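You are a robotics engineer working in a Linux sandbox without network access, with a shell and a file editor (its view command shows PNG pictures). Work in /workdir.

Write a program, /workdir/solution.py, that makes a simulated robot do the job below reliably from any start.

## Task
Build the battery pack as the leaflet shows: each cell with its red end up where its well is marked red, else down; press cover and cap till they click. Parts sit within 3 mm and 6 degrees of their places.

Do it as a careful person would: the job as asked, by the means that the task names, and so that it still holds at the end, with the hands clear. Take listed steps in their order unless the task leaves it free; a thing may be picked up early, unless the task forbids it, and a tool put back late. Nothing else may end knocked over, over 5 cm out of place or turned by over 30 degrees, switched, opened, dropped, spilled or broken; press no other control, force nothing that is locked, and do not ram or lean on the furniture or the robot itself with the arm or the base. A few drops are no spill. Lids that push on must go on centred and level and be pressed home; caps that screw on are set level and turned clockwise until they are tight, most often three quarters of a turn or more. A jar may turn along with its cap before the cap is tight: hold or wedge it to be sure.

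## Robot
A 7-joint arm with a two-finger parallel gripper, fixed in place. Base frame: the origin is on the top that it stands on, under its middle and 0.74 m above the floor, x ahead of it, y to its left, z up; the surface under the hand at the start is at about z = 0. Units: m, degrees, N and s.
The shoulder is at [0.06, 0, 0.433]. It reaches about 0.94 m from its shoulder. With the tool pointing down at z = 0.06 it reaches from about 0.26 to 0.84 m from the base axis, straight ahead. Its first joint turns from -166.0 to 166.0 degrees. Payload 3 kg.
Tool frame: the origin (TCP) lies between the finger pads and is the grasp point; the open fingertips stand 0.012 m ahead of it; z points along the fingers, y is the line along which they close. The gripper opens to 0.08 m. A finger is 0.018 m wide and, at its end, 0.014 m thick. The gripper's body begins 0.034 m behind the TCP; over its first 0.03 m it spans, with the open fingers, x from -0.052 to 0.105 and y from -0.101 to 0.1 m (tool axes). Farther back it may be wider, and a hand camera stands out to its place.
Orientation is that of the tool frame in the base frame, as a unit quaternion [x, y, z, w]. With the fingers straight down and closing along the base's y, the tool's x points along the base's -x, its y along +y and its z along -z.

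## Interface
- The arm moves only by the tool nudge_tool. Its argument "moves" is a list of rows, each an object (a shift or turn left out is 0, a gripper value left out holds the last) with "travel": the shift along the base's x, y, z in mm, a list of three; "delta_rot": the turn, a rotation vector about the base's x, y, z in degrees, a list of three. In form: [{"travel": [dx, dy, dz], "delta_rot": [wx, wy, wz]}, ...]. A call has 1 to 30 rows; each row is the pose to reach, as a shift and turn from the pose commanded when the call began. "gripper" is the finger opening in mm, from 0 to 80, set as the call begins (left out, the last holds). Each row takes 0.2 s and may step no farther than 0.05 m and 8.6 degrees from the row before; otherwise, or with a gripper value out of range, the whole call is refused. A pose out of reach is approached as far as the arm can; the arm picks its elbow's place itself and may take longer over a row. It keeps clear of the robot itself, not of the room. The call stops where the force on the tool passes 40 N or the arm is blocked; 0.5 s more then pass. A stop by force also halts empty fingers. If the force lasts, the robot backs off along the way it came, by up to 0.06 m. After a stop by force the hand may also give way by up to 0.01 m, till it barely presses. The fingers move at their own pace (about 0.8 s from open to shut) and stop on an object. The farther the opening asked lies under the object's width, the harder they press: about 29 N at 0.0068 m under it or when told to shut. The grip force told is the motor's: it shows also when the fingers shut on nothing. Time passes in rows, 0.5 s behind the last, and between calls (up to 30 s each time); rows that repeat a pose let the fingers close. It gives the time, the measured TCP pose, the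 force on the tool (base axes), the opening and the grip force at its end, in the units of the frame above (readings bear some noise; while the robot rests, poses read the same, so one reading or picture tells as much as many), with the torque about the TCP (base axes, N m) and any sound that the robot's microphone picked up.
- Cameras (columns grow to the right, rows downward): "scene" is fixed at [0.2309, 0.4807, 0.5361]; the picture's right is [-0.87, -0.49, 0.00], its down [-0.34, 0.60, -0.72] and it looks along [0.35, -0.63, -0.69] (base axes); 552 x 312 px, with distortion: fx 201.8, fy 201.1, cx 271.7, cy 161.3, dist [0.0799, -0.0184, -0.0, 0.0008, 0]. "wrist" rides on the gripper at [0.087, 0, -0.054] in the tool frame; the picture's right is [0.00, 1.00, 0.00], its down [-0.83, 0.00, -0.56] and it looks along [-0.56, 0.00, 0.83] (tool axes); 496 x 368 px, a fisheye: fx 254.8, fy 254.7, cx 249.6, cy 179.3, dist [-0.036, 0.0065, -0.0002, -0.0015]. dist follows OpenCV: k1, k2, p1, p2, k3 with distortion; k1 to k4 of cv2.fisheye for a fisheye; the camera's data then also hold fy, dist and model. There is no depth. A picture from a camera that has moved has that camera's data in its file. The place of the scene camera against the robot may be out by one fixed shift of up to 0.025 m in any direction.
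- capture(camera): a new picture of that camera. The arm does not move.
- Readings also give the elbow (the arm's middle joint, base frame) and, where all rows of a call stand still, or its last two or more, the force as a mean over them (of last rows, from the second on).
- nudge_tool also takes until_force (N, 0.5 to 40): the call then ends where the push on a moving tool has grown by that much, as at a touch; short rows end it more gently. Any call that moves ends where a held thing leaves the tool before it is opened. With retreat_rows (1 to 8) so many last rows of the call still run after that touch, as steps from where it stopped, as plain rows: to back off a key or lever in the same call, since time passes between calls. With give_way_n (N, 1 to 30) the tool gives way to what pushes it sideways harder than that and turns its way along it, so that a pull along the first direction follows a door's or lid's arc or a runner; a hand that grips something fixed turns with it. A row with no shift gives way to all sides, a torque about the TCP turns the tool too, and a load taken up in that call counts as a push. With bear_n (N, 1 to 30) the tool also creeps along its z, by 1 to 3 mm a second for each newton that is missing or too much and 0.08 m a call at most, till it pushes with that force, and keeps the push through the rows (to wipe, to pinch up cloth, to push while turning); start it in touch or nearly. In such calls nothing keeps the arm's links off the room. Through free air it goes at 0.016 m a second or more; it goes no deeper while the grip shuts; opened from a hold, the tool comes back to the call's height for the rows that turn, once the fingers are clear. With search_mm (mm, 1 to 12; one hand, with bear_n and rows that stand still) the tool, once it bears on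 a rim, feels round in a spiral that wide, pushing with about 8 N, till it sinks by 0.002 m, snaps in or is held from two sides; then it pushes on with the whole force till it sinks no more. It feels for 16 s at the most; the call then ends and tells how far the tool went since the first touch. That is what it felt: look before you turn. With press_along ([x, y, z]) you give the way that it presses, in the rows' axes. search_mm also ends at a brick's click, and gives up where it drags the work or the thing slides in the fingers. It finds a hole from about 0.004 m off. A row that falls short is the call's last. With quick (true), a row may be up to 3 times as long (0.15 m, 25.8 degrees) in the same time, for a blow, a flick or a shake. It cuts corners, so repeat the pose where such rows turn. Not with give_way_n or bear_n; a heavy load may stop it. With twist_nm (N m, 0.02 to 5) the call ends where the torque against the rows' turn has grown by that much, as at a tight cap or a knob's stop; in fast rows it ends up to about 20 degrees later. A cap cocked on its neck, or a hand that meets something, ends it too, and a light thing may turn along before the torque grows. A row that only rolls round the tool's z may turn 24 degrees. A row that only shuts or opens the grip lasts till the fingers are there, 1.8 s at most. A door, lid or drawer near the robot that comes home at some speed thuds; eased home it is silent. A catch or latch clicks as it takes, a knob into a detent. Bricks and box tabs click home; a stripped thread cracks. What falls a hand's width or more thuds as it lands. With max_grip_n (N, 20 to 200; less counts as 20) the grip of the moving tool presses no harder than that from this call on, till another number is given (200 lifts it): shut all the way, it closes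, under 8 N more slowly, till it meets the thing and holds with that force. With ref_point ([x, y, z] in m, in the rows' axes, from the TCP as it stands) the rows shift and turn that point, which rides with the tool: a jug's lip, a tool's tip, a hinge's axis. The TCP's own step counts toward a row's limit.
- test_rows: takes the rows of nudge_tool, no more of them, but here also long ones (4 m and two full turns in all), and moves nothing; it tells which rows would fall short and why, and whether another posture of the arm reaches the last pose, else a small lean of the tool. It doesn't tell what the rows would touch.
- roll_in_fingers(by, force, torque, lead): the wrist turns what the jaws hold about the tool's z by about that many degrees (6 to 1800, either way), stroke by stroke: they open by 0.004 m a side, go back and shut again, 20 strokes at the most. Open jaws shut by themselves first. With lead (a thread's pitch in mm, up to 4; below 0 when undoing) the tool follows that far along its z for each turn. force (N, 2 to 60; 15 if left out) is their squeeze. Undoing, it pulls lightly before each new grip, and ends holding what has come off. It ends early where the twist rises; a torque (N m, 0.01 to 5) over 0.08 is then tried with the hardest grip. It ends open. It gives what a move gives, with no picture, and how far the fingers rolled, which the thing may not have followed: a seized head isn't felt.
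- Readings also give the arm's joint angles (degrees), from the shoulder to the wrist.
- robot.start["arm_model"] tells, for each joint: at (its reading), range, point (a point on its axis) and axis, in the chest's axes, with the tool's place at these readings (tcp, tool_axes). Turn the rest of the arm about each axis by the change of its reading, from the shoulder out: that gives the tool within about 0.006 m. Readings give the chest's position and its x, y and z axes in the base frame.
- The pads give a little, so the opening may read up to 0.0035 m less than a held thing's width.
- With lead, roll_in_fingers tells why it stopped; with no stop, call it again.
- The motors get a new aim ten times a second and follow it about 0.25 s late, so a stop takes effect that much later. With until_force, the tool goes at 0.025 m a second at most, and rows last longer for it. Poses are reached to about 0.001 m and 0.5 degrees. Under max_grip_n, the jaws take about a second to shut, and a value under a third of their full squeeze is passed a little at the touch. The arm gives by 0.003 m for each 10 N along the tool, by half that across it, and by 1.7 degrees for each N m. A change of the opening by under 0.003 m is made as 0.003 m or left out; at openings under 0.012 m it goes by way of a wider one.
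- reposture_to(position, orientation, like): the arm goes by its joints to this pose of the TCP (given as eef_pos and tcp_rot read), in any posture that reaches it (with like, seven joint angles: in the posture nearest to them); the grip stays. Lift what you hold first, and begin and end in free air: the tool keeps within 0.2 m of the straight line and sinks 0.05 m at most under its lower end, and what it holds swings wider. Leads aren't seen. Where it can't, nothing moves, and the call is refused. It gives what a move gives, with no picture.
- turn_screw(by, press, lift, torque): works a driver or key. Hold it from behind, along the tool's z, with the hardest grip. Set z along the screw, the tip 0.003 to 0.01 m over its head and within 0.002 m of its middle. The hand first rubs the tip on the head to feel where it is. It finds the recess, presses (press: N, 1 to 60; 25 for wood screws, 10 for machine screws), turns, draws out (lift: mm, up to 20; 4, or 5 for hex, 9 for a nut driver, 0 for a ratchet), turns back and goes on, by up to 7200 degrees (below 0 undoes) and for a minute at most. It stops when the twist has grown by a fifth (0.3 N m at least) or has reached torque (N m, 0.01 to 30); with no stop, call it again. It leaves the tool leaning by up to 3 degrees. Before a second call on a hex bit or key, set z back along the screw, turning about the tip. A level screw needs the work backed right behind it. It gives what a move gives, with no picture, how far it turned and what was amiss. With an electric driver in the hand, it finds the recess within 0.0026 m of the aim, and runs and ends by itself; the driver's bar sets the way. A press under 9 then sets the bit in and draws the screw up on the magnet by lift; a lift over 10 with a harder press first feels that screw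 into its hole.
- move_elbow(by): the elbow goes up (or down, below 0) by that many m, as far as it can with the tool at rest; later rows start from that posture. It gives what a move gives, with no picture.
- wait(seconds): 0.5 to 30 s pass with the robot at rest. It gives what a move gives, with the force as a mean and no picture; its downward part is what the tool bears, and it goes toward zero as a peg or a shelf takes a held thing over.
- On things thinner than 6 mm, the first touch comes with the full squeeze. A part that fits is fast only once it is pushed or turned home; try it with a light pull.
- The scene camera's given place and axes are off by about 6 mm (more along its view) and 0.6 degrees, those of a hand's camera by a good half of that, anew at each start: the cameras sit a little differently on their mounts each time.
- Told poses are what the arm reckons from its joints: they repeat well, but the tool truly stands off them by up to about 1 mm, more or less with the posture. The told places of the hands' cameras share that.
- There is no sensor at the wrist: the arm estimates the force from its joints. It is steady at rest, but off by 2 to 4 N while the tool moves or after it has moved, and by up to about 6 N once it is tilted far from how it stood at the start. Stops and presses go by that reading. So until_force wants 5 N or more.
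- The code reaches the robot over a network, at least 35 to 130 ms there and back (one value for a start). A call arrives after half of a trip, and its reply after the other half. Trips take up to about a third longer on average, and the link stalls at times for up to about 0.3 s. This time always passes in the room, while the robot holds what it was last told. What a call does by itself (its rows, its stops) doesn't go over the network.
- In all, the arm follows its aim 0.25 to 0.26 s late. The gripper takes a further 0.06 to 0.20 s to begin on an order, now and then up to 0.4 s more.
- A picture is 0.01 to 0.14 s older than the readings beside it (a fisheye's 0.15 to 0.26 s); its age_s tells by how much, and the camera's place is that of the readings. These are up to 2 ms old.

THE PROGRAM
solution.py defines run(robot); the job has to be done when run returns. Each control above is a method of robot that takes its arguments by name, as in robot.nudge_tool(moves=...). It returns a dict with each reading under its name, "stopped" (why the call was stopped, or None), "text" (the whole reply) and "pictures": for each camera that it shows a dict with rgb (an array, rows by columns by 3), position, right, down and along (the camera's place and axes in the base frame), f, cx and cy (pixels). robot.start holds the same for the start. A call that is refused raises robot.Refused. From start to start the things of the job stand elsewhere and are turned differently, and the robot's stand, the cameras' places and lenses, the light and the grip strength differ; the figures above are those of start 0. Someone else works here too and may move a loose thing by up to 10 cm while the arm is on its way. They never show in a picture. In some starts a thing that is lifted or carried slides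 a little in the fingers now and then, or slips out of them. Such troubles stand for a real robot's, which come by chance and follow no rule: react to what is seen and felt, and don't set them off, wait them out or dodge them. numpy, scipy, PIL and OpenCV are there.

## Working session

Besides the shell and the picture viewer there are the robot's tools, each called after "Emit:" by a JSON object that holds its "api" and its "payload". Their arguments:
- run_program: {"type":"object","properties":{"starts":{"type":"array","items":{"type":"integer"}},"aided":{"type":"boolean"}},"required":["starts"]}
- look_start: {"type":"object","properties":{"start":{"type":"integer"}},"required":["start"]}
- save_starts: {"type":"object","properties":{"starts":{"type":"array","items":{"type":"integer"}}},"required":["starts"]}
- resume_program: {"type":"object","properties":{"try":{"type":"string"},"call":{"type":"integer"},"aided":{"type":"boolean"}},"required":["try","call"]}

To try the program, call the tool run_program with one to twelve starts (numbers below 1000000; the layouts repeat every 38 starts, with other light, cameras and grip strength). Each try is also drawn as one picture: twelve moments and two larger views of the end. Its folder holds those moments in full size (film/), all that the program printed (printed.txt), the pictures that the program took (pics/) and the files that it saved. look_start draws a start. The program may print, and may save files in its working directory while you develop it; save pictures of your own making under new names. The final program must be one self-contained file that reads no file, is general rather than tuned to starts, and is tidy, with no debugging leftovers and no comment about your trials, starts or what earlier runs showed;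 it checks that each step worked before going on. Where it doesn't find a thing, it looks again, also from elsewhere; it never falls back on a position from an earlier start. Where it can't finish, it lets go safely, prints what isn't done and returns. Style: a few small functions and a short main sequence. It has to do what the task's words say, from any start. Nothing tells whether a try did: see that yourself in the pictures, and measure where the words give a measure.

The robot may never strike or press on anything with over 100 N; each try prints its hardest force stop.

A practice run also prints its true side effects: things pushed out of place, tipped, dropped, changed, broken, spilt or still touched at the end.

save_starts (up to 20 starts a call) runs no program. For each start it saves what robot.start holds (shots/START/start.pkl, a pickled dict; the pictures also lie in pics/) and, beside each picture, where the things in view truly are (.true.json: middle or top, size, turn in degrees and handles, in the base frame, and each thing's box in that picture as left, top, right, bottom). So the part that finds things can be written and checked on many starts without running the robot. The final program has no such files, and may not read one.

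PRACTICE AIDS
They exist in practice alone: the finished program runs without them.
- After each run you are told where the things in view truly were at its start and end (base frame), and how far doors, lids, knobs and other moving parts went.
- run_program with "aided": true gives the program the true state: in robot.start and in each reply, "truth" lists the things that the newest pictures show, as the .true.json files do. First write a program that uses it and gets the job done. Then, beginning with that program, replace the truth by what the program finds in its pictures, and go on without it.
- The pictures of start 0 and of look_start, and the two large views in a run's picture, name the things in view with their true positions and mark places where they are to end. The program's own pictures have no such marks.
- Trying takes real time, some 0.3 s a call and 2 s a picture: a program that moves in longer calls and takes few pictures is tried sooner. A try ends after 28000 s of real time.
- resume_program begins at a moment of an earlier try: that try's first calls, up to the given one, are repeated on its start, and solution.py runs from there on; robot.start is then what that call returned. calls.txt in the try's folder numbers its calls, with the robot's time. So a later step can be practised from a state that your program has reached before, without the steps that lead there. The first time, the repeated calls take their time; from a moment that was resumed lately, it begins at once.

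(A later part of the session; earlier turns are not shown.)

```bash
cd /workdir; cat src/c_vision.py
```

```text
# ---------------------------------------------------------------- seeing

class View:
    """A picture of the hand's camera, with the tool's pose and the camera's mount."""

    def __init__(self, picture, tool, mount, opening):
        self.lens, self.tool, self.camera = picture, tool, tool @ mount
        self.rgb = cv2.GaussianBlur(picture["rgb"].astype(np.float32), (0, 0), 0.6)
        self.fingers = moved(tool, fingers(opening))

    def pixels(self, points):
        """Projects points of the camera's frame through the fisheye."""
        r = np.hypot(points[..., 0], points[..., 1]) + 1e-12
        angle = np.arctan2(r, points[..., 2])
        scale = angle * np.polyval([*self.lens["dist"][3::-1], 1], angle ** 2) / r
        lens = self.lens
        return points[..., :2] * scale[..., None] * [lens["f"], lens["fy"]] + [lens["cx"], lens["cy"]]

    def sample(self, uv):
        return cv2.remap(self.rgb, uv.astype(np.float32), None, cv2.INTER_CUBIC, borderMode=cv2.BORDER_REPLICATE)

    def shows(self, points, solids=()):
        """Which points are inside the picture and not covered by the hand or the solids."""
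        ahead = apply(inv(self.camera), points)
        uv, (h, w) = self.pixels(ahead), self.rgb.shape[:2]
        framed = (ahead[:, 2] > 0) & (uv[:, 1] > 4) & (uv[:, 1] < 0.86 * h) & (norm(uv - [w / 2, h / 2], axis=1) < 0.48 * w)
        return framed & ~hidden(points, self.camera[:3, 3], self.fingers + PLINTH + list(solids))

    def colours(self, points):
        """The colours at a grid of points."""
        return self.sample(self.pixels(apply(inv(self.camera), points))).clip(1)

    def edges(self, outline, T, span):
        """Seeks each point's edge within span pixels (T: the part in the camera's frame).

        Gives where it lies, the way across it, and how much it is to be trusted."""
        point, out, along, tint = outline.transpose(1, 0, 2)
        uv, outer, ahead = (self.pixels(apply(T, point + 1e-4 * way)) for way in (0, out, along))
        across = (ahead - uv) @ [[0, -1], [1, 0]]
        across *= np.where(((outer - uv) * across).sum(1) < 0, -1, 1)[:, None] / (norm(across, axis=1)[:, None] + 1e-12)
        steps = np.arange(-span - 2, span + 2.01, 0.25)
        rise = 4 * gaussian_filter1d(self.sample(uv[:, None] + steps[:, None] * across[:, None]), 2, 1, 1)[:, 7:-7]
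        fall = np.where(tint.any(1)[:, None], -(rise * tint[:, None]).sum(2), 0.6 * norm(rise, axis=2))
        peaks = fall[:, 1:-1] * (fall[:, 1:-1] >= np.maximum(fall[:, :-2], fall[:, 2:]))
        best = (peaks * np.exp(-0.7 * (steps[8:-8] / span) ** 2)).argmax(1)
        a, b, c = (fall[np.arange(len(uv)), best + k] for k in range(3))
        shift = steps[best + 8] + 0.125 * np.clip((a - c) / (a - 2 * b + c - 1e-9), -1, 1)
        return uv + shift[:, None] * across, across, np.clip((peaks[np.arange(len(uv)), best] - 2) / 3, 0, 1)


def adjust(part, views, place, leeway, spans, others=()):
    """Fits numbers x, each within about its leeway of zero, so that the part's edges meet those in the views.

    place(x, view) is the part's pose in the camera's frame. Gives x and the share of edges that were met."""
    stiffness = (np.array(leeway) + 1e-9) ** -2.0
    x = np.zeros(len(leeway))
    for span in spans:
        errors, slopes, trust = [], [], []
        for view in views:
            T, *nudged = (place(x + 1e-5 * e, view) for e in np.eye(len(x) + 1, len(x), -1))
            outline = part.outline(inv(T)[:3, 3])
            at = view.camera @ T
            outline = outline[view.shows(apply(at, outline[:, 0]), moved(at, part.solids) + list(others))]
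            if len(outline):
                goal, across, weight = view.edges(outline, T, span)
                off = np.array([((view.pixels(apply(A, outline[:, 0])) - goal) * across).sum(1) for A in [T] + nudged])
                errors.append(off[0]), slopes.append((off[1:] - off[0]).T / 1e-5), trust.append(weight)
        if not errors:
            return x, 0.0
        e, J, trust = np.concatenate(errors), np.concatenate(slopes), np.concatenate(trust)
        step = np.zeros(len(x))
        for scale in np.geomspace(span, max(0.6, span / 4), 8):
            w = trust / (1 + ((e + J @ step) / scale) ** 2) ** 2
            step = -np.linalg.solve(J.T * w @ J + np.diag(stiffness), J.T * w @ e + stiffness * x)
        x = x + step
    return x, trust[abs(e + J @ step) < 0.7].sum() / max(len(e), 30)


LEVEL = np.array([0.02, 0.02, 0, 0.2, 0, 0])
UPRIGHT = np.array([0.02, 0.02, 0.01, 0.2, 0, 0])
FREE = np.array([0.02, 0.02, 0.01, 0.2, 0.2, 0.2])


def fit(part, T, views, leeway=LEVEL, spans=(6, 4, 3, 2, 2), others=()):
    """Refines a part's pose. Gives the pose and how well it matches, from 0 to 1."""
    def shifted(x):
        return pose(*(T[:3, 3] + x[:3]), *x[3:]) @ pose(*-T[:3, 3]) @ T

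    leeway = leeway * [1, 1, 1, 1 if part.turns else np.sin(tilt(T)), 1, 1]
    x, match = adjust(part, views, lambda x, view: inv(view.camera) @ shifted(x), leeway, spans, others)
    return shifted(x), match


def plan_view(view, grid):
    """A view laid flat on a grid of points: its log colours, and how much each point counts."""
    points = grid.reshape(-1, 3)
    to_eye = view.camera[:3, 3] - points
    weight = view.shows(points) * to_eye[:, 2] / norm(to_eye, axis=1) ** 3
    return np.log(np.maximum(view.colours(grid), 0) + 10), weight.reshape(grid.shape[:2]).astype(np.float32)


def slopes(flats, tint):
    """Which way the tint rises at each point of some plan views, as vectors up to 1 long."""
    total = 0
    for colours, weight in flats:
        rise = np.stack([cv2.Sobel(colours @ tint.astype(np.float32), -1, *d) / 8 for d in ((1, 0), (0, 1))])
        total = total + weight * rise / np.sqrt((rise ** 2).sum(0) + 0.07 ** 2)
    return total / (sum(weight for _, weight in flats) + 1)


def scan(part, views, centre, reach, count, rest=None):
    """The likeliest poses of a part that stands or rests at the height of centre, within reach of it; with scores."""
    edges, turns, rest = part.skyline(rest), *((part.turns, pose()) if rest is None else (1, rest))
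    pitch = max(2 * MM, norm(edges[:, 0], axis=1).max() / 38)
    x, y = np.meshgrid(*[np.arange(-reach, reach, pitch)] * 2)
    grid, size = np.stack([x, y, 0 * x], -1) + centre[:3, 3], len(x)
    yaws = np.arange(0, 360 / turns, 4) * DEG if turns else np.zeros(1)
    score = np.zeros((len(yaws), size, size), np.float32)
    for z in np.unique(edges[:, 0, 2]):
        flats, level = [plan_view(view, grid + [0, 0, z]) for view in views], edges[edges[:, 0, 2] == z]
        for tint in np.unique(level[:, 3], axis=0):
            field, layer = np.pad(slopes(flats, tint), ((0, 0), (40, 40), (40, 40))), level[(level[:, 3] == tint).all(1)]
            for sheet, yaw in zip(score, yaws):
                shifts = np.rint(apply(pose(yaw=yaw), layer[:, 0])[:, :2] / pitch).astype(int) + 40
                for (u, v), (nx, ny, _) in zip(shifts, apply(pose(yaw=yaw), layer[:, 1]).tolist()):
                    sheet -= nx * field[0, v:v + size, u:u + size] + ny * field[1, v:v + size, u:u + size]
    top = score.max(0) / len(edges)
    rows, cols = np.nonzero(top == maximum_filter(top, 11))
    order = np.argsort(-top[rows, cols])[:count]
    return [(pose(*grid[r, c], yaws[score[:, r, c].argmax()]) @ rest, top[r, c])
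            for r, c in zip(rows[order], cols[order])]


def colour_at(points, views, solids=()):
    """The mean colour that the views show at some points."""
    seen = np.concatenate([view.colours(points[None])[0][view.shows(points, solids)] for view in views])
    return seen.sum(0) / max(len(seen), 1) + 1


def redness(colour):
    return (colour[..., 0] - colour[..., 1]) / (colour[..., 0] + colour[..., 1])


def greenness(colour):
    rest = np.maximum(colour[..., 0], colour[..., 2])
    return (colour[..., 1] - rest) / (colour[..., 1] + rest)


# Points on and beside a cell (mm: towards its red end, sideways, towards the eye), and what green and red count there.
SKIN = np.array([(x, 11 * np.sin(a), 11 * np.cos(a), *counts) for a in (-1, 0, 1)
                 for x, counts in ((-19, (1, 0)), (-9, (1, 0)), (1, (1, 0)), (11, (1, -1)), (16, (0, 1.5)), (19, (0, 1.5)))]
                + [(x, y, 0, -1, 0) for x in (-17, -8, 1, 10) for y in (-13.5, 13.5)]
                + [(18, y, 0, 0, -1) for y in (-13.5, 13.5)] + [(-24, y, 8, -1, 0) for y in (-5, 5)])


def likeness(middles, axes, views):
    """How much the colours in the views are those of cells with these middles, whose red ends point along the axes."""
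    total = 0
    for view in views:
        side = np.cross(axes, view.camera[:3, 3] - middles)
        side /= norm(side, axis=1)[:, None]
        colours = view.colours(middles[:, None] + SKIN[:, :3] * MM @ np.stack([axes, side, np.cross(side, axes)], 1))
        tones = greenness(colours).clip(0, 0.3) @ SKIN[:, 3] + (redness(colours) - 0.15).clip(0, 0.3) @ SKIN[:, 4]
        total = total + tones * view.shows(middles)
    return total


def scan_cell(part, views, centre, reach, count, solids):
    """Poses in which a cell may stand, lean or lie within reach of centre: the greenest places, fitted by colours."""
    across = np.arange(-reach, reach, 0.005)
    grid = np.stack(np.meshgrid(across, across, np.arange(0.01, 0.08, 0.005)), -1) + [*centre[:2, 3], 0]
    seen = np.array([view.shows(grid.reshape(-1, 3)) for view in views])
    green = np.array([greenness(view.colours(grid.reshape(len(grid), -1, 3))).ravel().clip(0, 0.4) for view in views])
    green = gaussian_filter(((green * seen).sum(0) / (seen.sum(0) + 0.5)).reshape(grid.shape[:3]), 1)
    peaks = green == maximum_filter(green, 5)
    places = [point for point in grid[peaks][np.argsort(-green[peaks])[:8 * count]] if gap(point[None], solids) > 0]
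    poses = []
    for place in places[:count]:
        mean, spread = np.r_[place, 0, 0, 0], np.repeat([0.006, 1], 3)
        for _ in range(10):
            middles, axes = np.hsplit(RANDOM.normal(mean, spread, (400, 6)), 2)
            axes /= norm(axes, axis=1)[:, None]
            best = np.c_[middles, axes][np.argsort(-likeness(middles, axes, views))[:20]]
            mean, spread = best.mean(0), 0.3 * spread + best.std(0)
        x, y, z = mean[3:] * (1 if part is RED_CELL else -1)
        poses.append(pose(*mean[:3], np.arctan2(y, x), np.arctan2(np.hypot(x, y), z)) @ pose(z=-CELL_HEIGHT / 2))
    return poses
```

```bash
cd /workdir; cat src/d_arm.py src/e_bench.py
```

```text
# ---------------------------------------------------------------- the arm

SHOULDER = np.array([0.06, 0, 0.433])
UPPER_ARM, FOREARM = 0.327, 0.393
WRIST_MIDDLE = -45 * DEG    # the middle of the last joint's range
PLINTH = [box((-200, 148), (-131, 217), (75, 100)), box((-60, 125), (-70, 70), (100, 430))]
BASE = [box((-200, 148), (-131, 217), (0, 100)), PLINTH[1]]     # the plinth, and what it overhangs
HAND = [box((-26, 26), (-101, 101), (-130, -34)), box((-52, -26), (-101, 101), (-130, -45)),
        box((26, 101), (-22, 22), (-100, -53)), box((60, 88), (-22, 22), (-53, -38))]
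WRIST = [box((-60, 60), (-60, 60), (-280, -130))]


class Setback(Exception):
    """A step did not work."""


def fingers(opening):
    """The fingers as solids in the tool's frame."""
    half = opening / MM / 2
    return [solid for s in (-1, 1) for solid in (box((-9, 9), (s * half, s * (half + 14.5)), (-12, 12)),
                                                 box((-11, 11), (s * (half + 4), s * (half + 28)), (-40, -12)))]


def polar(tool):
    """A tool pose as the arm takes it: reach, bearing, height, the wrist's twist, pitch and roll."""
    x, y, z, yaw, pitch, roll = numbers(pose(-SHOULDER[0]) @ tool @ DOWN)
    bearing = np.arctan2(y, x)
    return np.array([np.hypot(y, x), bearing, z, wrap(bearing - yaw - WRIST_MIDDLE), pitch, roll])


def from_polar(reach, bearing, z, twist, pitch=0.0, roll=0.0):
    x, y = SHOULDER[0] + reach * np.cos(bearing), reach * np.sin(bearing)
    return pose(x, y, z, bearing - twist - WRIST_MIDDLE, pitch, roll) @ DOWN


def slack(tool):
    """How far a tool pose is from the limits of the elbow's folding (m) and of the wrist's bending back (radians)."""
    shoulder = apply(inv(tool), SHOULDER)
    across, along = norm(shoulder[:2]) - 0.088, -shoulder[2] - 0.207
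    span = np.hypot(across, along)
    forearm = np.arccos(min(1, (FOREARM ** 2 + span ** 2 - UPPER_ARM ** 2) / (2 * FOREARM * span)))
    return span - 0.213, np.arctan2(across, along) - forearm + 21 * DEG


def at_least(tool, height):
    return raised(tool, max(0, height - tool[2, 3]))


def crossing(start, goal, height):
    """The corners of a way from above one tool pose to above another, which turns the hand clear of the base."""
    ends = [at_least(T, height) for T in (start, goal)]
    if norm(ends[0] - ends[1]) < 0.1:
        return ends
    return [ends[0], *(from_polar(0.3, *p[1:]) for p in map(polar, ends) if p[0] < 0.3), ends[1]]


class Arm:
    """Moves the tool to poses in the base frame, and takes pictures with the hand's camera."""

    def __init__(self, robot):
        self.robot, self.state = robot, robot.start
        self.aim = self.pose                # the pose last commanded
        self.load = self.held = None        # the part in the fingers, and its pose in the tool's frame
        self.clicks = 0
        self.tried = []                     # tool poses that have been tried on the part now in work
        picture, camera = robot.start["pictures"]["wrist"], np.eye(4)
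        camera[:3] = np.transpose([picture[key] for key in ("right", "down", "along", "position")])
        self.mount = inv(self.pose) @ camera

    @property
    def pose(self):
        T = pose(*self.state["eef_pos"])
        T[:3, :3] = Rotation.from_quat(self.state["tcp_rot"]).as_matrix()
        return T

    @property
    def opening(self):
        return self.state["gripper_width"]

    @property
    def front(self):
        """The fingers and what they hold, as solids in the tool's frame."""
        return fingers(self.opening) + (moved(self.held, self.load.solids) if self.load else [])

    @property
    def cornered(self):
        """Whether the fingers or what they hold would brush the plinth on their way up."""
        return gap(lattice(moved(self.aim, self.front)), BASE) < 0.012

    def call(self, control, **arguments):
        try:
            reply = getattr(self.robot, control)(**arguments)
        except self.robot.Refused as refusal:
            raise Setback(f"the robot refused: {refusal}") from None
        self.clicks += "snap" in reply.get("heard", "")
        return reply

    def look(self):
        return View(self.call("capture", camera="wrist")["pictures"]["wrist"], self.pose, self.mount, self.opening)

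    def path(self, goals, pace=1):
        """Poses, a row apart, that swing round the shoulder through the goals."""
        poses = []
        for a, b in itertools.pairwise(polar(T) for T in [self.aim, *goals]):
            d = b - a
            length, turn = norm([d[0], d[1] * max(a[0], b[0]), d[2]]), norm([d[1] - d[3], d[4], d[5]])
            rows = int(max(length / 0.045 / pace, turn / (8 * DEG) / max(pace, 1))) + 1
            poses += [from_polar(*p) for p in np.linspace(a, b, rows + 1)[1:]]
        return poses

    def rows(self, poses):
        """The rows that lead through the poses; their turns run on past half a turn."""
        rows, last = [], np.zeros(3)
        for T in poses:
            turn = Rotation.from_matrix((T @ inv(self.aim))[:3, :3]).as_rotvec(degrees=True)
            last = min(turn, turn * (1 - 360 / max(norm(turn), 1)), key=lambda way: norm(way - last))
            rows.append({"travel": ((T - self.aim)[:3, 3] / MM).tolist(), "delta_rot": last.tolist()})
        return rows

    def reaches(self, goal, height):
        """Whether the arm can cross over at that height and come down to the goal."""
        poses = self.path(crossing(self.aim, goal, height) + [goal], 4)
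        return "would fall short" not in self.call("test_rows", moves=self.rows(poses))

    def attempt(self, *goals, **options):
        """Moves through the goals. Gives False if the arm was stopped on the way."""
        poses = self.path(goals, 0.6 if self.load else 1)
        for first in range(0, len(poses), 20):
            leg = poses[first:first + 20]
            self.state = self.call("nudge_tool", moves=self.rows(leg), **options)
            stopped = self.state["stopped"] or ""
            if self.load and ("left the tool" in stopped or self.opening < 0.005):
                name, self.load, self.aim = self.load.name, None, self.pose
                raise Setback(f"the {name} slipped from the fingers")
            if "as much as was asked" in stopped:
                self.aim = raised(leg[-1], (self.pose - leg[-1])[2, 3])
                return False
            if stopped or "out of reach" in self.state["text"] or apart(self.pose, leg[-1]) > 0.01:
                self.aim = self.pose
                return False
            self.aim = self.pose if "bear_n" in options else leg[-1]
        return True

    def move(self, *goals, **options):
        """Moves through the goals and comes to rest."""
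        if not self.attempt(*goals, goals[-1], **options):
            raise Setback("the hand met something" if self.state["stopped"] else "the arm fell short")
        if norm((self.pose - self.aim)[:3, 3]) > 1.5 * MM and norm(self.state["wrist_force"]) < 5:
            self.aim = self.pose

    def home_in(self, goal, **options):
        """Moves to the goal, making up for half of the error with which the arm has met its last aim."""
        self.aim = from_polar(*(polar(self.aim) + wrap(polar(self.pose) - polar(self.aim)) / 2))
        self.move(goal, **options)

    def travel(self, goal, height, **options):
        """Rises to the height, crosses over and comes down to the goal."""
        if self.cornered or not self.reaches(goal, height):
            self.unwind()
        up, *way, over = crossing(self.aim, goal, height)
        self.move(up, up, *way, over, over, goal, **options)

    def unwind(self):
        """Takes the hand away from the base, and the elbow back into the upright plane, which it leaves for work there."""
        reach, bearing, _, twist = polar(self.aim)[:4]
        wound, goal = np.abs(self.state["joint angles"])[[2, 4]].max() > 45, from_polar(0.42, bearing, 0.28, 0)
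        if wound or reach < 0.28 or self.cornered:
            self.attempt(raised(self.aim, 0.02) if self.cornered else at_least(self.aim, 0.15 if self.load else 0.125))
            self.attempt(from_polar(0.42, bearing, 0.28, twist), goal)
        if wound:
            note("  unwinding", self.state["joint angles"])  #D
            with contextlib.suppress(Setback):
                self.state = self.call("reposture_to", position=goal[:3, 3].tolist(),
                                       orientation=Rotation.from_matrix(goal[:3, :3]).as_quat().tolist(),
                                       like=[bearing / DEG, 0, 0, 148, 0, 32, WRIST_MIDDLE / DEG])
                self.aim = self.pose
                note("  unwound", self.state["joint angles"])  #D

    def grip(self, opening):
        self.move(self.aim, gripper=float(np.clip(opening / MM, 0, 80)))

    def release(self):
        """Lets go, and lifts the hand clear."""
        self.load = None
        self.grip(self.opening + 0.008)
        self.move(raised(self.aim, 0.05))


# ---------------------------------------------------------------- the bench

def best_find(part, views, centre, reach):
    """The pose of a part that shows plainly in the views, or None."""
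    (T, score), = scan(part, views, centre, reach, 1)
    T, match = fit(part, T, views, UPRIGHT, (8, 6, 4, 3, 2, 2))
    note("find", part.name, fmt(T), score, match)  #D
    return pose(*T[:2, 3], 0, numbers(T)[3]) if score * match > 0.25 else None


def find_case(arm):
    """Looks all round for the case, from where the hand is and then from either side."""
    reach, bearing, z, twist = polar(arm.pose)[:4]
    for swing in (0, -0.6, 0.6):
        for turn in (twist, -120 * DEG, 0, 120 * DEG):
            arm.travel(from_polar(min(reach, 0.4) if swing else reach, bearing + swing, max(z, 0.33), turn), 0.33)
            case = best_find(CASE, [arm.look()], pose(*arm.pose[:2, 3]), 0.45)
            if case is not None:
                return case
    raise Setback("the case was not found")


def survey(arm, case, twist=0.0):
    """Views of the table all round the case."""
    views = []
    for x, y in ((-0.2, 0.1), (-0.2, -0.1), (0.2, -0.1), (0.2, 0.1)):
        reach, bearing = polar(case @ pose(x, y) @ DOWN)[:2]
        spot = np.clip(reach, 0.33, 0.6), np.clip(bearing, -2.5, 2.5), 0.27
        arm.travel(from_polar(*spot, twist - WRIST_MIDDLE, 20 * DEG), 0.27, gripper=80)
        views.append(arm.look())
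    return views


def circle(arm, case):
    """Close views of the case from several sides."""
    reach, bearing = polar(case @ DOWN)[:2]
    views = []
    for twist, z, back, pitch in ((90, 0.16, 0, 0), (0, 0.14, -0.02, -15), (-90, 0.11, 0.03, 0), (0, 0.1, 0.03, 0)):
        arm.travel(from_polar(reach, bearing, z, twist * DEG, pitch * DEG) @ pose(-back), 0.1)
        views.append(arm.look())
    return views


def calibrate(arm, case, views):
    """Fits the camera's mount and the case's pose together. Gives the case, with x towards its latch."""
    x, match = adjust(CASE, views, lambda x, view: inv(view.camera @ pose(*x[:6])) @ case @ pose(*x[6:]),
                      [0.01] * 3 + [0.02] * 3 + [0.02, 0.02, 0, 0.2], (12, 8, 5, 3, 2, 2))
    note("calib", fmt(pose(*x[:6])), fmt(case @ pose(*x[6:])), match)  #D
    if match < 0.5:
        raise Setback("the case could not be measured")
    arm.mount, case = arm.mount @ pose(*x[:6]), case @ pose(*x[6:])
    for view in views:
        view.camera = view.tool @ arm.mount
    latch, solids = line((61, -10, 28), (61, 10, 28), (1, 0, 0), RED)[:, 0], moved(case, CASE.solids)
    return max(CASE.turned(case), key=lambda T: colour_at(apply(T, latch), views, solids) @ RED)


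def solids_of(things):
    return [solid for part, T in things for solid in moved(T, part.solids)]


def on_seat(part, T, seat):
    off = inv(seat) @ T
    return norm(off[:3, 3]) < 0.004 and tilt(off) < 3 * DEG and (not part.turns or abs(numbers(off)[3]) < 4 * DEG)


def turned_over(part, T):
    """The pose of a cell or cap that fills the same room as at T, but the other way up."""
    return T @ part.rests[-1]


def hollow_agrees(T, views):
    """Whether the views that face the underside of a cap at T show its hollow, and the others don't."""
    votes = 0
    for view in views:
        eye = apply(inv(T), view.camera[:3, 3])
        _, match = fit(HOLLOW, turned_over(CAP, T) if eye[2] > 0 else T, [view], LEVEL / 100, (2, 2))
        votes += (0.45 - match) * eye[2] / norm(eye) ** 3 * view.shows(apply(T, lattice(CAP.solids))).mean() ** 2
    return votes > 0


def colours_agree(part, T, views):
    """Whether a cap shows orange and the right face, and a standing cell the right end."""
    if part is CAP:
        red, _, blue = colour_at(apply(T, disc(0, 0, 7.4, 6, RED)[:, 0]), views)
        return red > 1.3 * blue and hollow_agrees(T, views)
    if part.turns or tilt(T) > 30 * DEG:
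        return True
    end = apply(T, np.concatenate([disc(0, 0, 43, 7, RED), disc(0, 0, 39, 11, RED)])[:, 0])
    return (redness(colour_at(end, views, moved(T, part.solids))) > 0.12) == (part is RED_CELL)


def sleeve(part, T, views):
    """How plainly the views show a cell's colours, the right way round, at that pose; 1 is just enough."""
    middle, axis = apply(T, np.array([[0, 0, CELL_HEIGHT / 2]])), T[None, :3, 2] * (1 if part is RED_CELL else -1)
    (right,), (wrong,) = likeness(middle, axis, views), likeness(middle, -axis, views)
    return right * (right > wrong) / (1.2 + 1.2 * sum(view.shows(middle)[0] for view in views))


def red_wells(case, views):
    """The wells that are marked red."""
    solids = moved(case, CASE.solids)
    marks = {well: apply(case, disc(*well, FLOOR / MM, 4, RED)[:, 0]) for well in WELLS}
    wells = [well for well, mark in marks.items() if redness(colour_at(mark, views, solids)) > 0.2]
    if len(wells) != SUPPLY[RED_CELL]:
        raise Setback("the marks of the wells could not be read")
    return wells


class Bench:
    """What is known of the things on the table. A thing is a part and its pose."""

    def __init__(self, arm):
        self.arm = arm
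        case = find_case(arm)
        far = survey(arm, case)
        case = best_find(CASE, far, case, 0.15)
        if case is None:
            raise Setback("the case was not found")
        close = circle(arm, case)
        self.case = calibrate(arm, case, far + close)
        self.red_wells = red_wells(self.case, close)
        leaflet = best_find(LEAFLET, far, case, 0.5)
        self.fixed = [] if leaflet is None else [(LEAFLET, leaflet)]
        self.pack, self.loose = [(CASE, self.case)], []
        self.doubted = []                                   # poses at which a part was sought in vain
        self.observe(far, case, 0.5)
        self.bounds = [T[:2, 3] for _, T in self.loose]     # the table reaches at least this far

    def others(self, part=None, T=None):
        """All things but that part at about T."""
        return [(kind, at) for kind, at in self.fixed + self.pack + self.loose if kind is not part or apart(at, T) > 0.015]

    def forget(self, part, T):
        self.loose = [(kind, at) for kind, at in self.loose if kind is not part or apart(at, T) > 0.015]

    def recall(self, part, T):
        """Where the part that was at T has last been seen, if that is close by."""
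        for kind, at in self.loose:
            if kind is part and apart(at, T) < 0.012:
                return pose(*(at - T)[:3, 3]) @ T
        raise self.lose(part, T)

    def lose(self, part, T):
        """Notes that a part is not at T after all, and gives the setback."""
        self.forget(part, T)
        self.doubted.append(T)
        return Setback(f"the {part.name} is not where it was seen")

    def missing(self, part):
        return SUPPLY[part] - sum(kind is part for kind, _ in self.pack + self.loose)

    def cross(self, goal, **options):
        """Takes the hand, with what it holds, over everything to a pose above the goal."""
        arm = self.arm
        points = lattice(WRIST + HAND + fingers(0.08) + arm.front, 0.02)
        top = lattice(solids_of(self.pack + self.loose), 1)[:, 2].max()
        height = top + 0.015 + max(T[2, 3] - apply(T, points)[:, 2].min() for T in (arm.aim, goal))
        for height in height + np.arange(0, 0.15, 0.02):
            way = arm.path(crossing(arm.aim, goal, height))
            if min(gap(apply(at_least(T, height), points), solids_of(self.fixed)) for T in way) > 0.008:
                break
        arm.travel(at_least(goal, height), height, **options)

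    def clear_spots(self, part):
        """Poses in which a part could stand or rest on the table with room around it."""
        def room(spot):
            return gap(apply(spot, np.array([[0, 0, 0.02], [0, 0, 0.08]])), solids) - abs(polar(spot)[0] - 0.48) / 4

        solids, centre = BASE + solids_of(self.others()), self.case[:2, 3]
        spots = [pose(*(centre + share * (end - centre))) for end in self.bounds for share in (0.5, 0.65, 0.8, 0.95)]
        poses = [T @ pose(yaw=yaw * DEG) @ rest
                 for T in sorted(spots, key=room)[-4:] for yaw in range(0, 360, 30) for rest in [pose()] + part.rests]
        return [T for T in poses if gap(apply(T, lattice(part.solids)), solids) > 0.005] or poses

    def settled(self, part, T):
        """The pose of a part that stands at about T on the table or in a hole; None if it can't be standing there."""
        floor = 0
        for kind, at in self.others():
            if kind.floor is not None and not part.turns:
                if gap(np.array([[*T[:2, 3], at[2, 3] + 0.01]]), moved(at, kind.solids)) < 0:
                    floor = at[2, 3] + kind.floor
        return pose(*T[:2, 3], floor, numbers(T)[3]) if tilt(T) < 4 * DEG and T[2, 3] < floor + 0.005 else None

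    def measure(self, part, T, views, spans=(6, 4, 3, 2, 2), loosely=False):
        """Fits a part near a pose. Gives its pose and match, which is 0 if its colours are wrong."""
        stands = [(kind, at) for kind, at in self.loose if kind is STAND and part is not STAND]
        others, standing = solids_of(stands + self.fixed + self.pack), self.settled(part, T)
        start = T if standing is None else standing
        T, match = fit(part, start, views, FREE if loosely else LEVEL, spans, others)
        return T, match * colours_agree(part, T, views)

    def vacant(self, part, T, room=0.0):
        """Whether a part could be at T: where nothing else is, or as a cell in a hole."""
        def nested(holder, cell, at):
            return holder.floor is not None and not cell.turns and tilt(at) < 60 * DEG

        things = [(kind, at) for kind, at in self.others() if not nested(kind, part, T) and not nested(part, kind, at)]
        return gap(lattice(moved(T, part.solids)), solids_of(things) + [TABLE]) > room

    def admit(self, part, T, match, least=0.5):
        """Lists a loose part if it shows plainly and has room there."""
        odd = self.settled(part, T) is None
        if match > least - 0.1 * odd and self.vacant(part, T, -0.002 * odd):
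            self.loose.append((part, T))
            note("  seen", part.name, fmt(T), match)  #D

    def observe(self, views, centre, reach):
        """Brings the loose things up to date, as far as the views show them within reach of centre."""
        for part, count in SUPPLY.items():
            if sum(kind is part for kind, _ in self.pack) >= count:
                continue
            shown = [T for kind, T in self.loose if kind is part and apart(T, centre) < reach
                     and any(view.shows(apply(T, lattice(part.solids, 1))).mean() > 0.6 for view in views)]
            for T in shown:
                self.forget(part, T)
            guesses = shown + [T for T, score in scan(part, views, pose(*centre[:2, 3]), reach, 3 * count) if score > 0.4]
            if part is CAP:
                guesses += [T @ pose(yaw=np.pi / 2) for T in guesses]
                guesses += [turned_over(CAP, T) for T in guesses]
            for T, match in sorted((self.measure(part, T, views) for T in guesses), key=lambda found: -found[1]):
                self.admit(part, T, match)

    def grope(self, part, T, views):
        """Fits a part that may be tilted any way, from a rough pose and from others near it.

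        Gives the best pose, its match, and how convincing it is (1 is just enough): less so where it was missed."""
        (best, match), middle = self.measure(part, T, views, (4, 3, 2, 2), True), part.solids[0][0]
        for _ in range(12):
            nudge = middle @ pose(*RANDOM.normal(0, [0.002] * 3 + [8 * DEG] * 3)) @ inv(middle)
            found = self.measure(part, (best if match > 0.3 else T) @ nudge, views, (10, 8, 6, 4, 3, 2, 2), True)
            best, match = max((best, match), found, key=lambda found: found[1])
        misses, standing = sum(apart(best, at) < 0.015 for at in self.doubted), self.settled(part, best)
        merit = match / 0.58 if part.turns else sleeve(part, best, views) * (match > 0.5)
        return best if standing is None else standing, match, merit / (1 + 0.15 * misses)

    def search(self, views, centre, reach):
        """Observes, and seeks what is then missing: in the wells, on top of other things, tilted or lying."""
        self.observe(views, centre, reach)
        for part, well in itertools.product(CELLS, WELLS):
            if SPACER in dict(self.pack) and sum(map(self.missing, CELLS)) > 0:
                seat = self.seat(SPACER, pose(*np.array(well) * MM))
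                self.admit(part, *self.measure(part, seat, views, (3, 2, 2)), least=0.42)
        for part in [part for part in SUPPLY if part.grasps and self.missing(part) > 0]:
            scans = [scan(part, views, pose(*centre[:2, 3], z), reach, 5) for z in np.arange(0, 0.07, 0.015)]
            guesses = [T for T, _ in sorted(itertools.chain(*scans), key=lambda guess: -guess[1])]
            guesses = [T for T in guesses if self.vacant(part, T, -0.004)][:8]
            if part in CELLS:
                guesses += scan_cell(part, views, centre, reach, 6, solids_of(self.others()))
            else:
                guesses += [T for rest in part.rests for T, _ in scan(part, views, pose(*centre[:2, 3]), reach, 4, rest)
                            if self.vacant(part, T, -0.008)]
            if part is CAP:
                guesses += [turned_over(CAP, T) for T in guesses]
            finds = [self.grope(part, T, views) for T in guesses]
            for T, match, merit in sorted(finds, key=lambda find: -find[1] * find[2]):
                note("   cand", part.name, fmt(T), match, merit) if merit > 0.7 else 0  #D
                if merit > 1 and self.missing(part) > 0:
                    self.admit(part, T, match)
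        self.relabel()
        self.check_board(views)

    def check_board(self, views):
        """Strikes the link board from the pack if it has been knocked off before the cover was on."""
        (part, T), solids = self.pack[-1], solids_of(self.loose)
        clear = [view for view in views if view.shows(apply(T, lattice(part.solids)), solids).mean() > 0.8]
        if part is BOARD and clear and not self.missing(COVER):
            note("  board check", fit(BOARD, T, clear, LEVEL / 100, (3, 2, 2))[1])  #D
            if fit(BOARD, T, clear, LEVEL / 100, (3, 2, 2))[1] < 0.35:
                self.pack.pop()

    def relabel(self):
        """Takes a cell too many of one kind, while one of the other kind is missing, for that one on its head."""
        for part, other in itertools.permutations(CELLS):
            if self.missing(part) > 0 > self.missing(other):
                T = max((T for kind, T in self.loose if kind is other), key=lambda T: abs(T[2, 3] - STAND.floor))
                self.forget(other, T)
                self.loose.append((part, turned_over(part, T)))
                note("  relabelled", part.name, fmt(T))  #D

    def look_around(self, spot):
        """Searches the table round a spot, from three sides."""
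        reach, bearing = polar(spot)[:2]
        views = []
        for twist in (-110, 0, 110):
            self.cross(from_polar(np.clip(reach, 0.36, 0.7), bearing, 0.16, twist * DEG), gripper=80)
            views.append(self.arm.look())
        self.search(views, spot, 0.2)

    def find(self, part):
        """A loose part of that kind: a fallen one if there is one, else the nearest. Surveys the table if none is known."""
        for twist in (0, -90 * DEG, None):
            poses = [T for kind, T in self.loose if kind is part]
            if poses:
                return min(poses, key=lambda T: apart(T, self.case) - tilt(T) - 20 * max(0, T[2, 3] - STAND.floor))
            if twist is not None:
                self.search(survey(self.arm, self.case, twist), self.case, 0.55)
        raise Setback(f"no {part.name} was found")

    def seat(self, guide, offset):
        return dict(self.pack)[guide] @ offset

    def filled(self, part, seat):
        """Whether the seat is filled. A loose part that sits on it, and has clicked if it must, joins the pack."""
        for kind, T in self.loose:
            T = min(kind.turned(T), key=lambda turned: norm(turned - seat))
            if kind is part and on_seat(part, T, seat) and self.arm.clicks >= part.clicks:
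                self.forget(part, T)
                self.pack.append((part, pose(*T[:2, 3], seat[2, 3], numbers(T)[3])))
                self.arm.clicks, self.arm.tried = 0, []
        return any(kind is part and apart(T, seat) < 0.01 for kind, T in self.pack)

    def track(self, guide, view, solids=()):
        """Measures a part of the pack anew."""
        index = [part for part, _ in self.pack].index(guide)
        others = solids_of(self.pack[:index] + self.pack[index + 1:]) + list(solids)
        T, match = fit(guide, self.pack[index][1], [view], LEVEL / 100, (3, 2, 2), others)
        note("  track", guide.name, fmt(inv(self.case) @ T)[:4], match)  #D
        if match > 0.5:
            self.pack[index] = guide, T
```

```bash
cd /workdir; cat src/f_job.py; cat src/x_fall.py
```

```text
# ---------------------------------------------------------------- taking a part

FALLEN = 35 * DEG           # a part that tilts more is stood up on the table before it is put in
HAND_POINTS = np.r_[lattice(HAND, 0.012), lattice(WRIST, 0.04)]


def strain(tool, opening, solids):
    """How much a tool pose is to be avoided: for want of room, for its lean, or for nearing the joints' limits."""
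    lean = tilt(tool @ DOWN)
    if lean > 65 * DEG:
        return np.inf
    solids = [(middle, half) for middle, half in solids if apart(middle, tool) < 0.16 + 0.2 * lean + norm(half)]
    body, tips = (gap(apply(tool, points), solids) for points in (HAND_POINTS, lattice(fingers(opening), 0.004)))
    bearing, twist = polar(tool)[[1, 3]]
    elbow = slack(at_least(raised(tool, 0.05), 0.13))[0]
    wrist = slack(tool)[1] - max(0, tool[:2, 2] @ [np.cos(bearing), np.sin(bearing)])
    return (4 * max(0, 1 - body / 0.012) ** 2 + 4 * max(0, 1 - tips / 0.0025) ** 2 + lean / (20 * DEG)
            + 0.2 * abs(twist) + (twist / (140 * DEG)) ** 16 + min(0, elbow / 0.018) ** 2 + max(0, 2.5 - wrist / (5 * DEG)) ** 2)


def shaded(arm, part, T, tool):
    """The share of a part that the plinth hides from the hand's camera."""
    return hidden(apply(T, lattice(part.solids, 1)), (tool @ arm.mount)[:3, 3], PLINTH).mean()


def detours(seats, strains):
    """What it will still take to stand a part up from each seat, given the strain of each grasp at each."""
    tilts = np.array([tilt(seat) for seat in seats])
    cost = np.where(tilts < FALLEN, tilts / (10 * DEG), 60)
    for _ in range(2):
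        cost = np.minimum(cost, 6 + (strains + (strains + cost).min(1)[:, None]).min(0))
    return cost


def plan(arm, bench, part, T, grasps, seats):
    """The easiest way to take a part from T to one of some seats: the grasp, T turned to suit it, and the seat.

    Gives None if the hand can't get at the part."""
    def taking(at, grasp):
        tool = at @ grasp.tool
        return (grasp.cost + strain(tool, grasp.width + 0.016, solids) + 4 * shaded(arm, part, at, raised(tool, 0.022))
                + 1.5 * sum(norm(tool - tried) < 0.05 for tried in arm.tried))

    solids, starts = [TABLE] + BASE + solids_of(bench.others(part, T)), part.turned(T)
    take = np.array([[taking(start, grasp) for start in starts] for grasp in grasps])
    put = np.array([[strain(seat @ grasp.tool, grasp.width + 0.004, solids) for seat in seats] for grasp in grasps])
    take[take > 18 - 4 * sum(apart(T, tried) < 0.035 for tried in arm.tried)] = np.inf
    detour = detours(seats, put)
    ninf = np.isinf(take).sum(), np.isinf(put).sum()  #D
    arm.unwind()
    while (costs := take.min(1)[:, None] + put).min() < 25:
        best, seat = np.unravel_index(np.where(costs < 25, costs + detour, np.inf).argmin(), costs.shape)
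        grasp, start = grasps[best], take[best].argmin()
        if not arm.reaches(starts[start] @ grasp.tool, 0.15):
            take[best, start] = np.inf
        elif not arm.reaches(seats[seat] @ grasp.tool, 0.17):
            put[best, seat] = np.inf
        else:
            note("  plan", part.name, fmt(starts[start]), "grasp", fmt(grasp.tool @ DOWN), "cost", take[best, start], put[best, seat], "unreached", np.isinf(take).sum() - ninf[0], np.isinf(put).sum() - ninf[1], "twists", np.round([polar(P @ grasp.tool)[3] / DEG for P in (starts[start], seats[seat])]))  #D
            return grasp, starts[start], seats[seat]
    return None


def draw_out(arm, bench, part, T):
    """Draws a part into the open, with the shut fingers bearing lightly on its top."""
    def room(way):
        worst = min(gap(points + share * way, solids) for share in (0.1, 0.3, 0.6))
        return gap(points + way, solids) + 5 * min(worst, 0) - abs(polar(pose(*crest + way))[0] - 0.48) / 5

    def trouble(tool):
        return max(strain(at, 0, solids + [TABLE]) for at in (tool, pose(*way) @ tool))

    points, solids = lattice(moved(T, part.solids), 0.005), BASE + solids_of(bench.others(part, T))
    crest = points[points[:, 2] > points[:, 2].max() - 0.004].mean(0)
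    way = max((0.06 * pose(yaw=yaw * DEG)[:3, 0] for yaw in range(0, 360, 15)), key=room)
    tools = [pose(*crest, yaw * DEG, lean * DEG) @ DOWN @ pose(z=-0.014)
             for yaw in range(0, 360, 15) for lean in (0, 15, -15, 30, -30, 45)]
    tool = next((tool for tool in sorted(tools, key=trouble)[:12] if arm.reaches(tool, 0.15)), None)
    note("  draw", part.name, fmt(T), (way / MM).round(), tool is not None and (fmt(tool @ DOWN), trouble(tool)))  #D
    if tool is not None and trouble(tool) < 40:
        bench.cross(raised(tool, 0.03), gripper=0)
        arm.move(raised(tool, 0.012), until_force=10)
        arm.attempt(raised(tool, -0.012), until_force=5)
        arm.attempt(*(pose(*way * step / 12) @ arm.aim for step in range(1, 13)), bear_n=5, press_along=[0, 0, -1])


def approach(arm, bench, part, T, grasp):
    """Brings the open hand close over a part, and sees that it is still there, with room round it. Gives its pose."""
    def crowding():
        return strain(T @ grasp.tool, grasp.width + 0.016, solids_of(bench.others(part, T)))

    planned = crowding()
    bench.cross(raised(T @ grasp.tool, 0.08), gripper=min(80, grasp.width / MM + 18))
    bench.observe([arm.look()], T, 0.16)
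    T = bench.recall(part, T)
    if crowding() > planned + 3:
        raise Setback(f"something is in the way of the {part.name}")
    arm.move(raised(T @ grasp.tool, 0.022), until_force=10)
    if shaded(arm, part, T, arm.pose) > 0.6:
        return T
    seen, match = bench.measure(part, T, [arm.look()])
    note("  near", fmt(seen), match)  #D
    if match < 0.4 or apart(seen, T) > 0.005:
        raise bench.lose(part, T)
    return seen


def pick(arm, bench, part, T, grasp):
    """Grips a part, and measures how it lies in the fingers."""
    arm.tried.append(T @ grasp.tool)
    T = approach(arm, bench, part, T, grasp)
    tool = T @ grasp.tool
    if not arm.attempt(tool, tool, until_force=8) and arm.pose[2, 3] > tool[2, 3] + 0.003:
        raise Setback(f"the hand met something over the {part.name}")
    arm.grip(0)
    if abs(arm.opening - grasp.width) > 0.004:
        arm.grip(max(arm.opening, grasp.width) + 0.012)
        raise bench.lose(part, T)
    seen, match = bench.measure(part, T, [arm.look()], (4, 3, 2, 2))
    note("  gripped", fmt(inv(grasp.tool) @ inv(seen) @ arm.pose), match)  #D
    bench.forget(part, T)
    arm.load, arm.held = part, inv(arm.pose) @ (seen if match > 0.4 else T)


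def check_hold(arm, bench):
    """Sees whether the held part has slid or turned between the pads, and notes how it lies now. Gives the view."""
    def refit(leeway, spans, doubt):
        x, match = adjust(arm.load, [view], lambda x, _: inv(arm.mount) @ pose(*x) @ arm.held, leeway, spans, pack)
        note("  in hand", fmt(pose(*x)), match) if doubt else 0  #D
        return match - doubt, pose(*x) @ arm.held if doubt else arm.held

    view, pack, wide = arm.look(), solids_of(bench.pack), (16, 12, 8, 6, 4, 3, 2, 2)
    held = arm.held  #D
    _, arm.held = max(refit([2e-5, 5e-4, 2e-5, 0, 5e-4], (2, 2), 0), refit([0.01, 5e-4, 0.01, 0, 0.2], wide, 0.15),
                      refit([0.01, 5e-4, 0.01, 0.02, 0.2, 0.05], wide, 0.25), key=lambda found: found[0])
    note("  SLID", fmt(arm.held @ inv(held)), _) if held is not arm.held else 0  #D
    return view


# ---------------------------------------------------------------- placing a part

def set_down(arm, bench, spot):
    """Puts the held part on the table."""
    bench.cross(spot @ inv(arm.held))
    check_hold(arm, bench)
    arm.move(raised(spot @ inv(arm.held), 0.008), until_force=10)
    arm.attempt(raised(arm.aim, -0.02), until_force=6)
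    part = arm.load
    arm.release()
    bench.loose.append((part, spot))
    bench.observe([arm.look()], spot, 0.1)


def enter(arm, bench, seat):
    """Feels for the way in by light touches, each at the shift and turn that are likeliest after the misses so far."""
    part, length = arm.load, arm.load.solids[0][1][0] if arm.load.turns else 0
    spots = np.mgrid[-3:3.1:0.25, -3:3.1:0.25, -1.2:1.3:0.4].reshape(3, -1).T * [MM, MM, DEG]
    off = norm(spots[:, :2] @ arm.pose[:2, :3] / [1.4 * MM, MM, 1.4 * MM], axis=1)     # the pads centre the part
    prior = odds = np.exp(-(spots[:, 2] / (0.5 * DEG)) ** 2) / (1 + off ** 2) ** 2
    for touch in range(1, 41):
        held, (x, y, yaw) = arm.held, spots[odds.argmax()]
        goal = pose(x, y, part.entry) @ seat @ pose(yaw=yaw) @ inv(held)
        arm.home_in(raised(goal, 0.0025))
        sank = arm.attempt(raised(goal, -0.005), until_force=6) or arm.pose[2, 3] < goal[2, 3] - 0.003
        shift, turn = (arm.pose @ held - seat)[:2, 3], numbers(inv(seat) @ arm.pose @ held)[3]
        note("  peck", (spots[odds.argmax()] / [MM, MM, DEG]).round(1), ((arm.pose @ held - seat)[:3, 3] / MM).round(1), turn / DEG, sank)  #D
        if arm.pose[2, 3] > goal[2, 3] + 0.003:
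            break
        misfit = np.hypot(norm(spots[:, :2] - shift, axis=1), length * (spots[:, 2] - turn))
        odds = odds * (1 - 0.9 * np.exp(-(misfit / (0.8 * MM)) ** 4))
        if (sank and part.turns) or touch % 5 == 0:
            check_hold(arm, bench)
        if sank and length * tilt(arm.pose @ arm.held) < 2 * MM:
            return
        if sank or arm.held is not held:
            odds = prior
            arm.move(raised(arm.aim, 0.012))
    raise Setback(f"the {part.name} did not go in")


def press(arm, clicks):
    """Pushes straight down until there has been a click more than that."""
    for force in (12, 20, 30, 30):
        if arm.clicks == clicks:
            arm.attempt(*[arm.aim] * 8, bear_n=force, press_along=[0, 0, -1])
    if arm.clicks == clicks:
        raise Setback(f"the {arm.load.name} did not click")


def insert(arm, bench, guide, offset):
    """Lowers the held part onto its seat, which lies at an offset from a part of the pack, and sees where it is then."""
    part, clicks = arm.load, arm.clicks
    bench.cross(bench.seat(guide, offset) @ inv(arm.held))
    view = check_hold(arm, bench)
    bench.track(guide, view, moved(view.tool @ arm.held, part.solids))
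    seat = bench.seat(guide, offset)
    arm.move(raised(seat @ inv(arm.held), part.entry + 0.007), until_force=10)
    enter(arm, bench, seat)
    arm.attempt(raised(arm.aim, (seat @ inv(arm.held) - arm.aim)[2, 3] + part.drop - MM), until_force=6)
    note("  lowered", fmt(inv(seat) @ arm.pose @ arm.held))  #D
    if part.clicks:
        press(arm, clicks)
    arm.release()
    view = arm.look()
    T, match = bench.measure(part, seat, [view], loosely=part.turns > 0)
    note("  seated", fmt(inv(seat) @ T), match)  #D
    seen = match > 0.4 and on_seat(part, T, seat)
    if not seen and not part.clicks:
        raise Setback(f"the {part.name} is not in its place")
    bench.loose.append((part, T if seen else seat))
    bench.track(guide, view, moved(seat, part.solids))


# ---------------------------------------------------------------- the job

def put_aside(arm, bench):
    """Lifts the hand, and sets down what it holds: on a clear spot or, if it can't get to one, right below."""
    arm.attempt(raised(arm.aim, 0.04))
    if arm.load:
        solids = [TABLE] + BASE + solids_of(bench.others())
        with contextlib.suppress(Setback):
            set_down(arm, bench, min(bench.clear_spots(arm.load), key=lambda spot:
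                                     strain(spot @ inv(arm.held), arm.opening, solids) + tilt(spot) / (10 * DEG)))
    if arm.load:
        arm.attempt(raised(arm.aim, -arm.aim[2, 3]), until_force=6)
        arm.release()


def advance(arm, bench, part, guide, offset):
    """Takes a part of that kind a step nearer to its seat: one that fell over is righted, all else is put in."""
    T, over = bench.find(part), pose(z=part.drop)
    fallen = tilt(T) > FALLEN
    seats = bench.clear_spots(part) if fallen else part.turned(bench.seat(guide, over @ offset))
    way = plan(arm, bench, part, T, part.tumbling if fallen else part.grasps, seats)
    if way is None:
        draw_out(arm, bench, part, T)
        raise Setback(f"the hand could not get at the {part.name}")
    grasp, T, seat = way
    pick(arm, bench, part, T, grasp)
    if fallen:
        set_down(arm, bench, seat)
    else:
        insert(arm, bench, guide, inv(bench.seat(guide, over)) @ seat)


def next_step(bench):
    """The leaflet's first open step: a kind of part, the part that guides it, and its seat as seen from that part."""
    wells = {RED_CELL: bench.red_wells, WHITE_CELL: [well for well in WELLS if well not in bench.red_wells]}
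    steps = [(SPACER, CASE, [pose(z=FLOOR)]),
             *((cell, SPACER, [pose(x * MM, y * MM) for x, y in wells[cell]]) for cell in CELLS),
             (BOARD, SPACER, [pose(z=CELL_HEIGHT)]),
             (COVER, SPACER, [pose(z=RIM - FLOOR)]),
             (CAP, COVER, [pose(0.026, 0, 0.0605)])]
    for part, guide, offsets in steps:
        empty = [offset for offset in offsets if not bench.filled(part, bench.seat(guide, offset))]
        if empty:
            return part, guide, empty[0]
    return None


def build(arm, bench):
    """Fills the seats in their order. After a setback, it puts aside what it holds, looks again and goes on."""
    trouble, setbacks = None, 0
    for _ in range(100):
        try:
            if trouble is not None:
                put_aside(arm, bench)
                bench.look_around(trouble)
                trouble = None
            step = next_step(bench)
            if step is None:
                return
            note("==", step[0].name, fmt(step[2])[:3])  #D
            advance(arm, bench, *step)
            setbacks = 0
        except Setback as setback:
            note("SETBACK", setback, fmt(arm.pose))  #D
            trouble, setbacks = arm.pose if trouble is None else trouble, setbacks + 1
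            if setbacks > 9:
                raise
            print(f"Trying again, as {setback}.")
    raise Setback("there were too many setbacks")


def run(robot):
    arm, bench = Arm(robot), None
    try:
        bench = Bench(arm)
        build(arm, bench)
        print("The battery pack is built.")
    except Setback as setback:
        built = [part for part, _ in bench.pack] if bench else []
        left = [part.name for part, count in SUPPLY.items() if part.grasps and built.count(part) < count]
        print(f"Stopped, as {setback}. Still to be put in: {', '.join(left)}.")
        with contextlib.suppress(Setback):
            put_aside(arm, bench)
    with contextlib.suppress(Setback):
        arm.move(at_least(arm.aim, 0.22))
import random
RNG = random.Random()
QUEUE = []
KEY = {SPACER: 'spacer', BOARD: 'board', COVER: 'cover', CAP: 'cap'}
def truth_of(arm, part):
    for entry in LOG[::-1]:
        for t in entry[5] or []:
            if KEY.get(part, '?') in t['name']: return t['centre'], t['yaw'], t.get('tilt')
def next_step(bench):
    if bench.fresh: note('LANDED', bench.fresh.name, truth_of(bench.arm, bench.fresh)); bench.fresh = None
    return (QUEUE[0], CASE, pose(z=0.05)) if QUEUE else None
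def insert(arm, bench, guide, offset):
    part = QUEUE.pop(0)
    note('RECOVERED', part.name, truth_of(arm, part)); arm.tried = []
    if not QUEUE or QUEUE[0] is not part:
        return put_aside(arm, bench)
    solids = [TABLE] + BASE + solids_of(bench.others())
    loose = solids_of([(k, T) for k, T in bench.loose if k is not STAND]) + BASE
    for _ in range(3000):
        spot = bench.case @ pose(RNG.uniform(-.22, .22), RNG.uniform(-.16, .2))
        tool = pose(*spot[:2, 3], RNG.uniform(0.1, 0.15), RNG.uniform(0, 7), RNG.uniform(-1, 1), RNG.uniform(-.7, .7)) @ DOWN
        P = apply(tool @ arm.held, lattice(part.solids))
        if tilt(tool @ arm.held) > 35 * DEG and strain(tool, .08, solids) < 4.5 and gap(P, solids) > 0.015 and gap(P * [1, 1, 0.2], loose) > 0.04 and arm.reaches(tool, .2): break
    else: return put_aside(arm, bench)
    bench.cross(tool); arm.move(tool); arm.load = None
    arm.state = arm.robot.nudge_tool(moves=arm.rows([arm.aim] * 3), gripper=80)
    bench.fresh = part
    note('DROP', part.name, fmt(tool @ arm.held))
    raise Tossed()
class Tossed(Exception): pass
def run(robot):
    arm = Arm(robot); bench = Bench(arm); bench.fresh = None
    global print
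    print = lambda *a: None
    for part, count in PLAN:
        QUEUE[:] = [part] * (count + 1)
        while QUEUE:
            try: build(arm, bench)
            except Tossed:
                spot = arm.pose; put_aside(arm, bench)
                try: bench.look_around(spot)
                except Setback as s: note('SETBACK in look', s)
            except Setback as s:
                note('FAILED', part.name, s, truth_of(arm, part)); QUEUE.clear(); put_aside(arm, bench)
PLAN = [(CAP, 4), (COVER, 3), (BOARD, 3), (SPACER, 3)]
```

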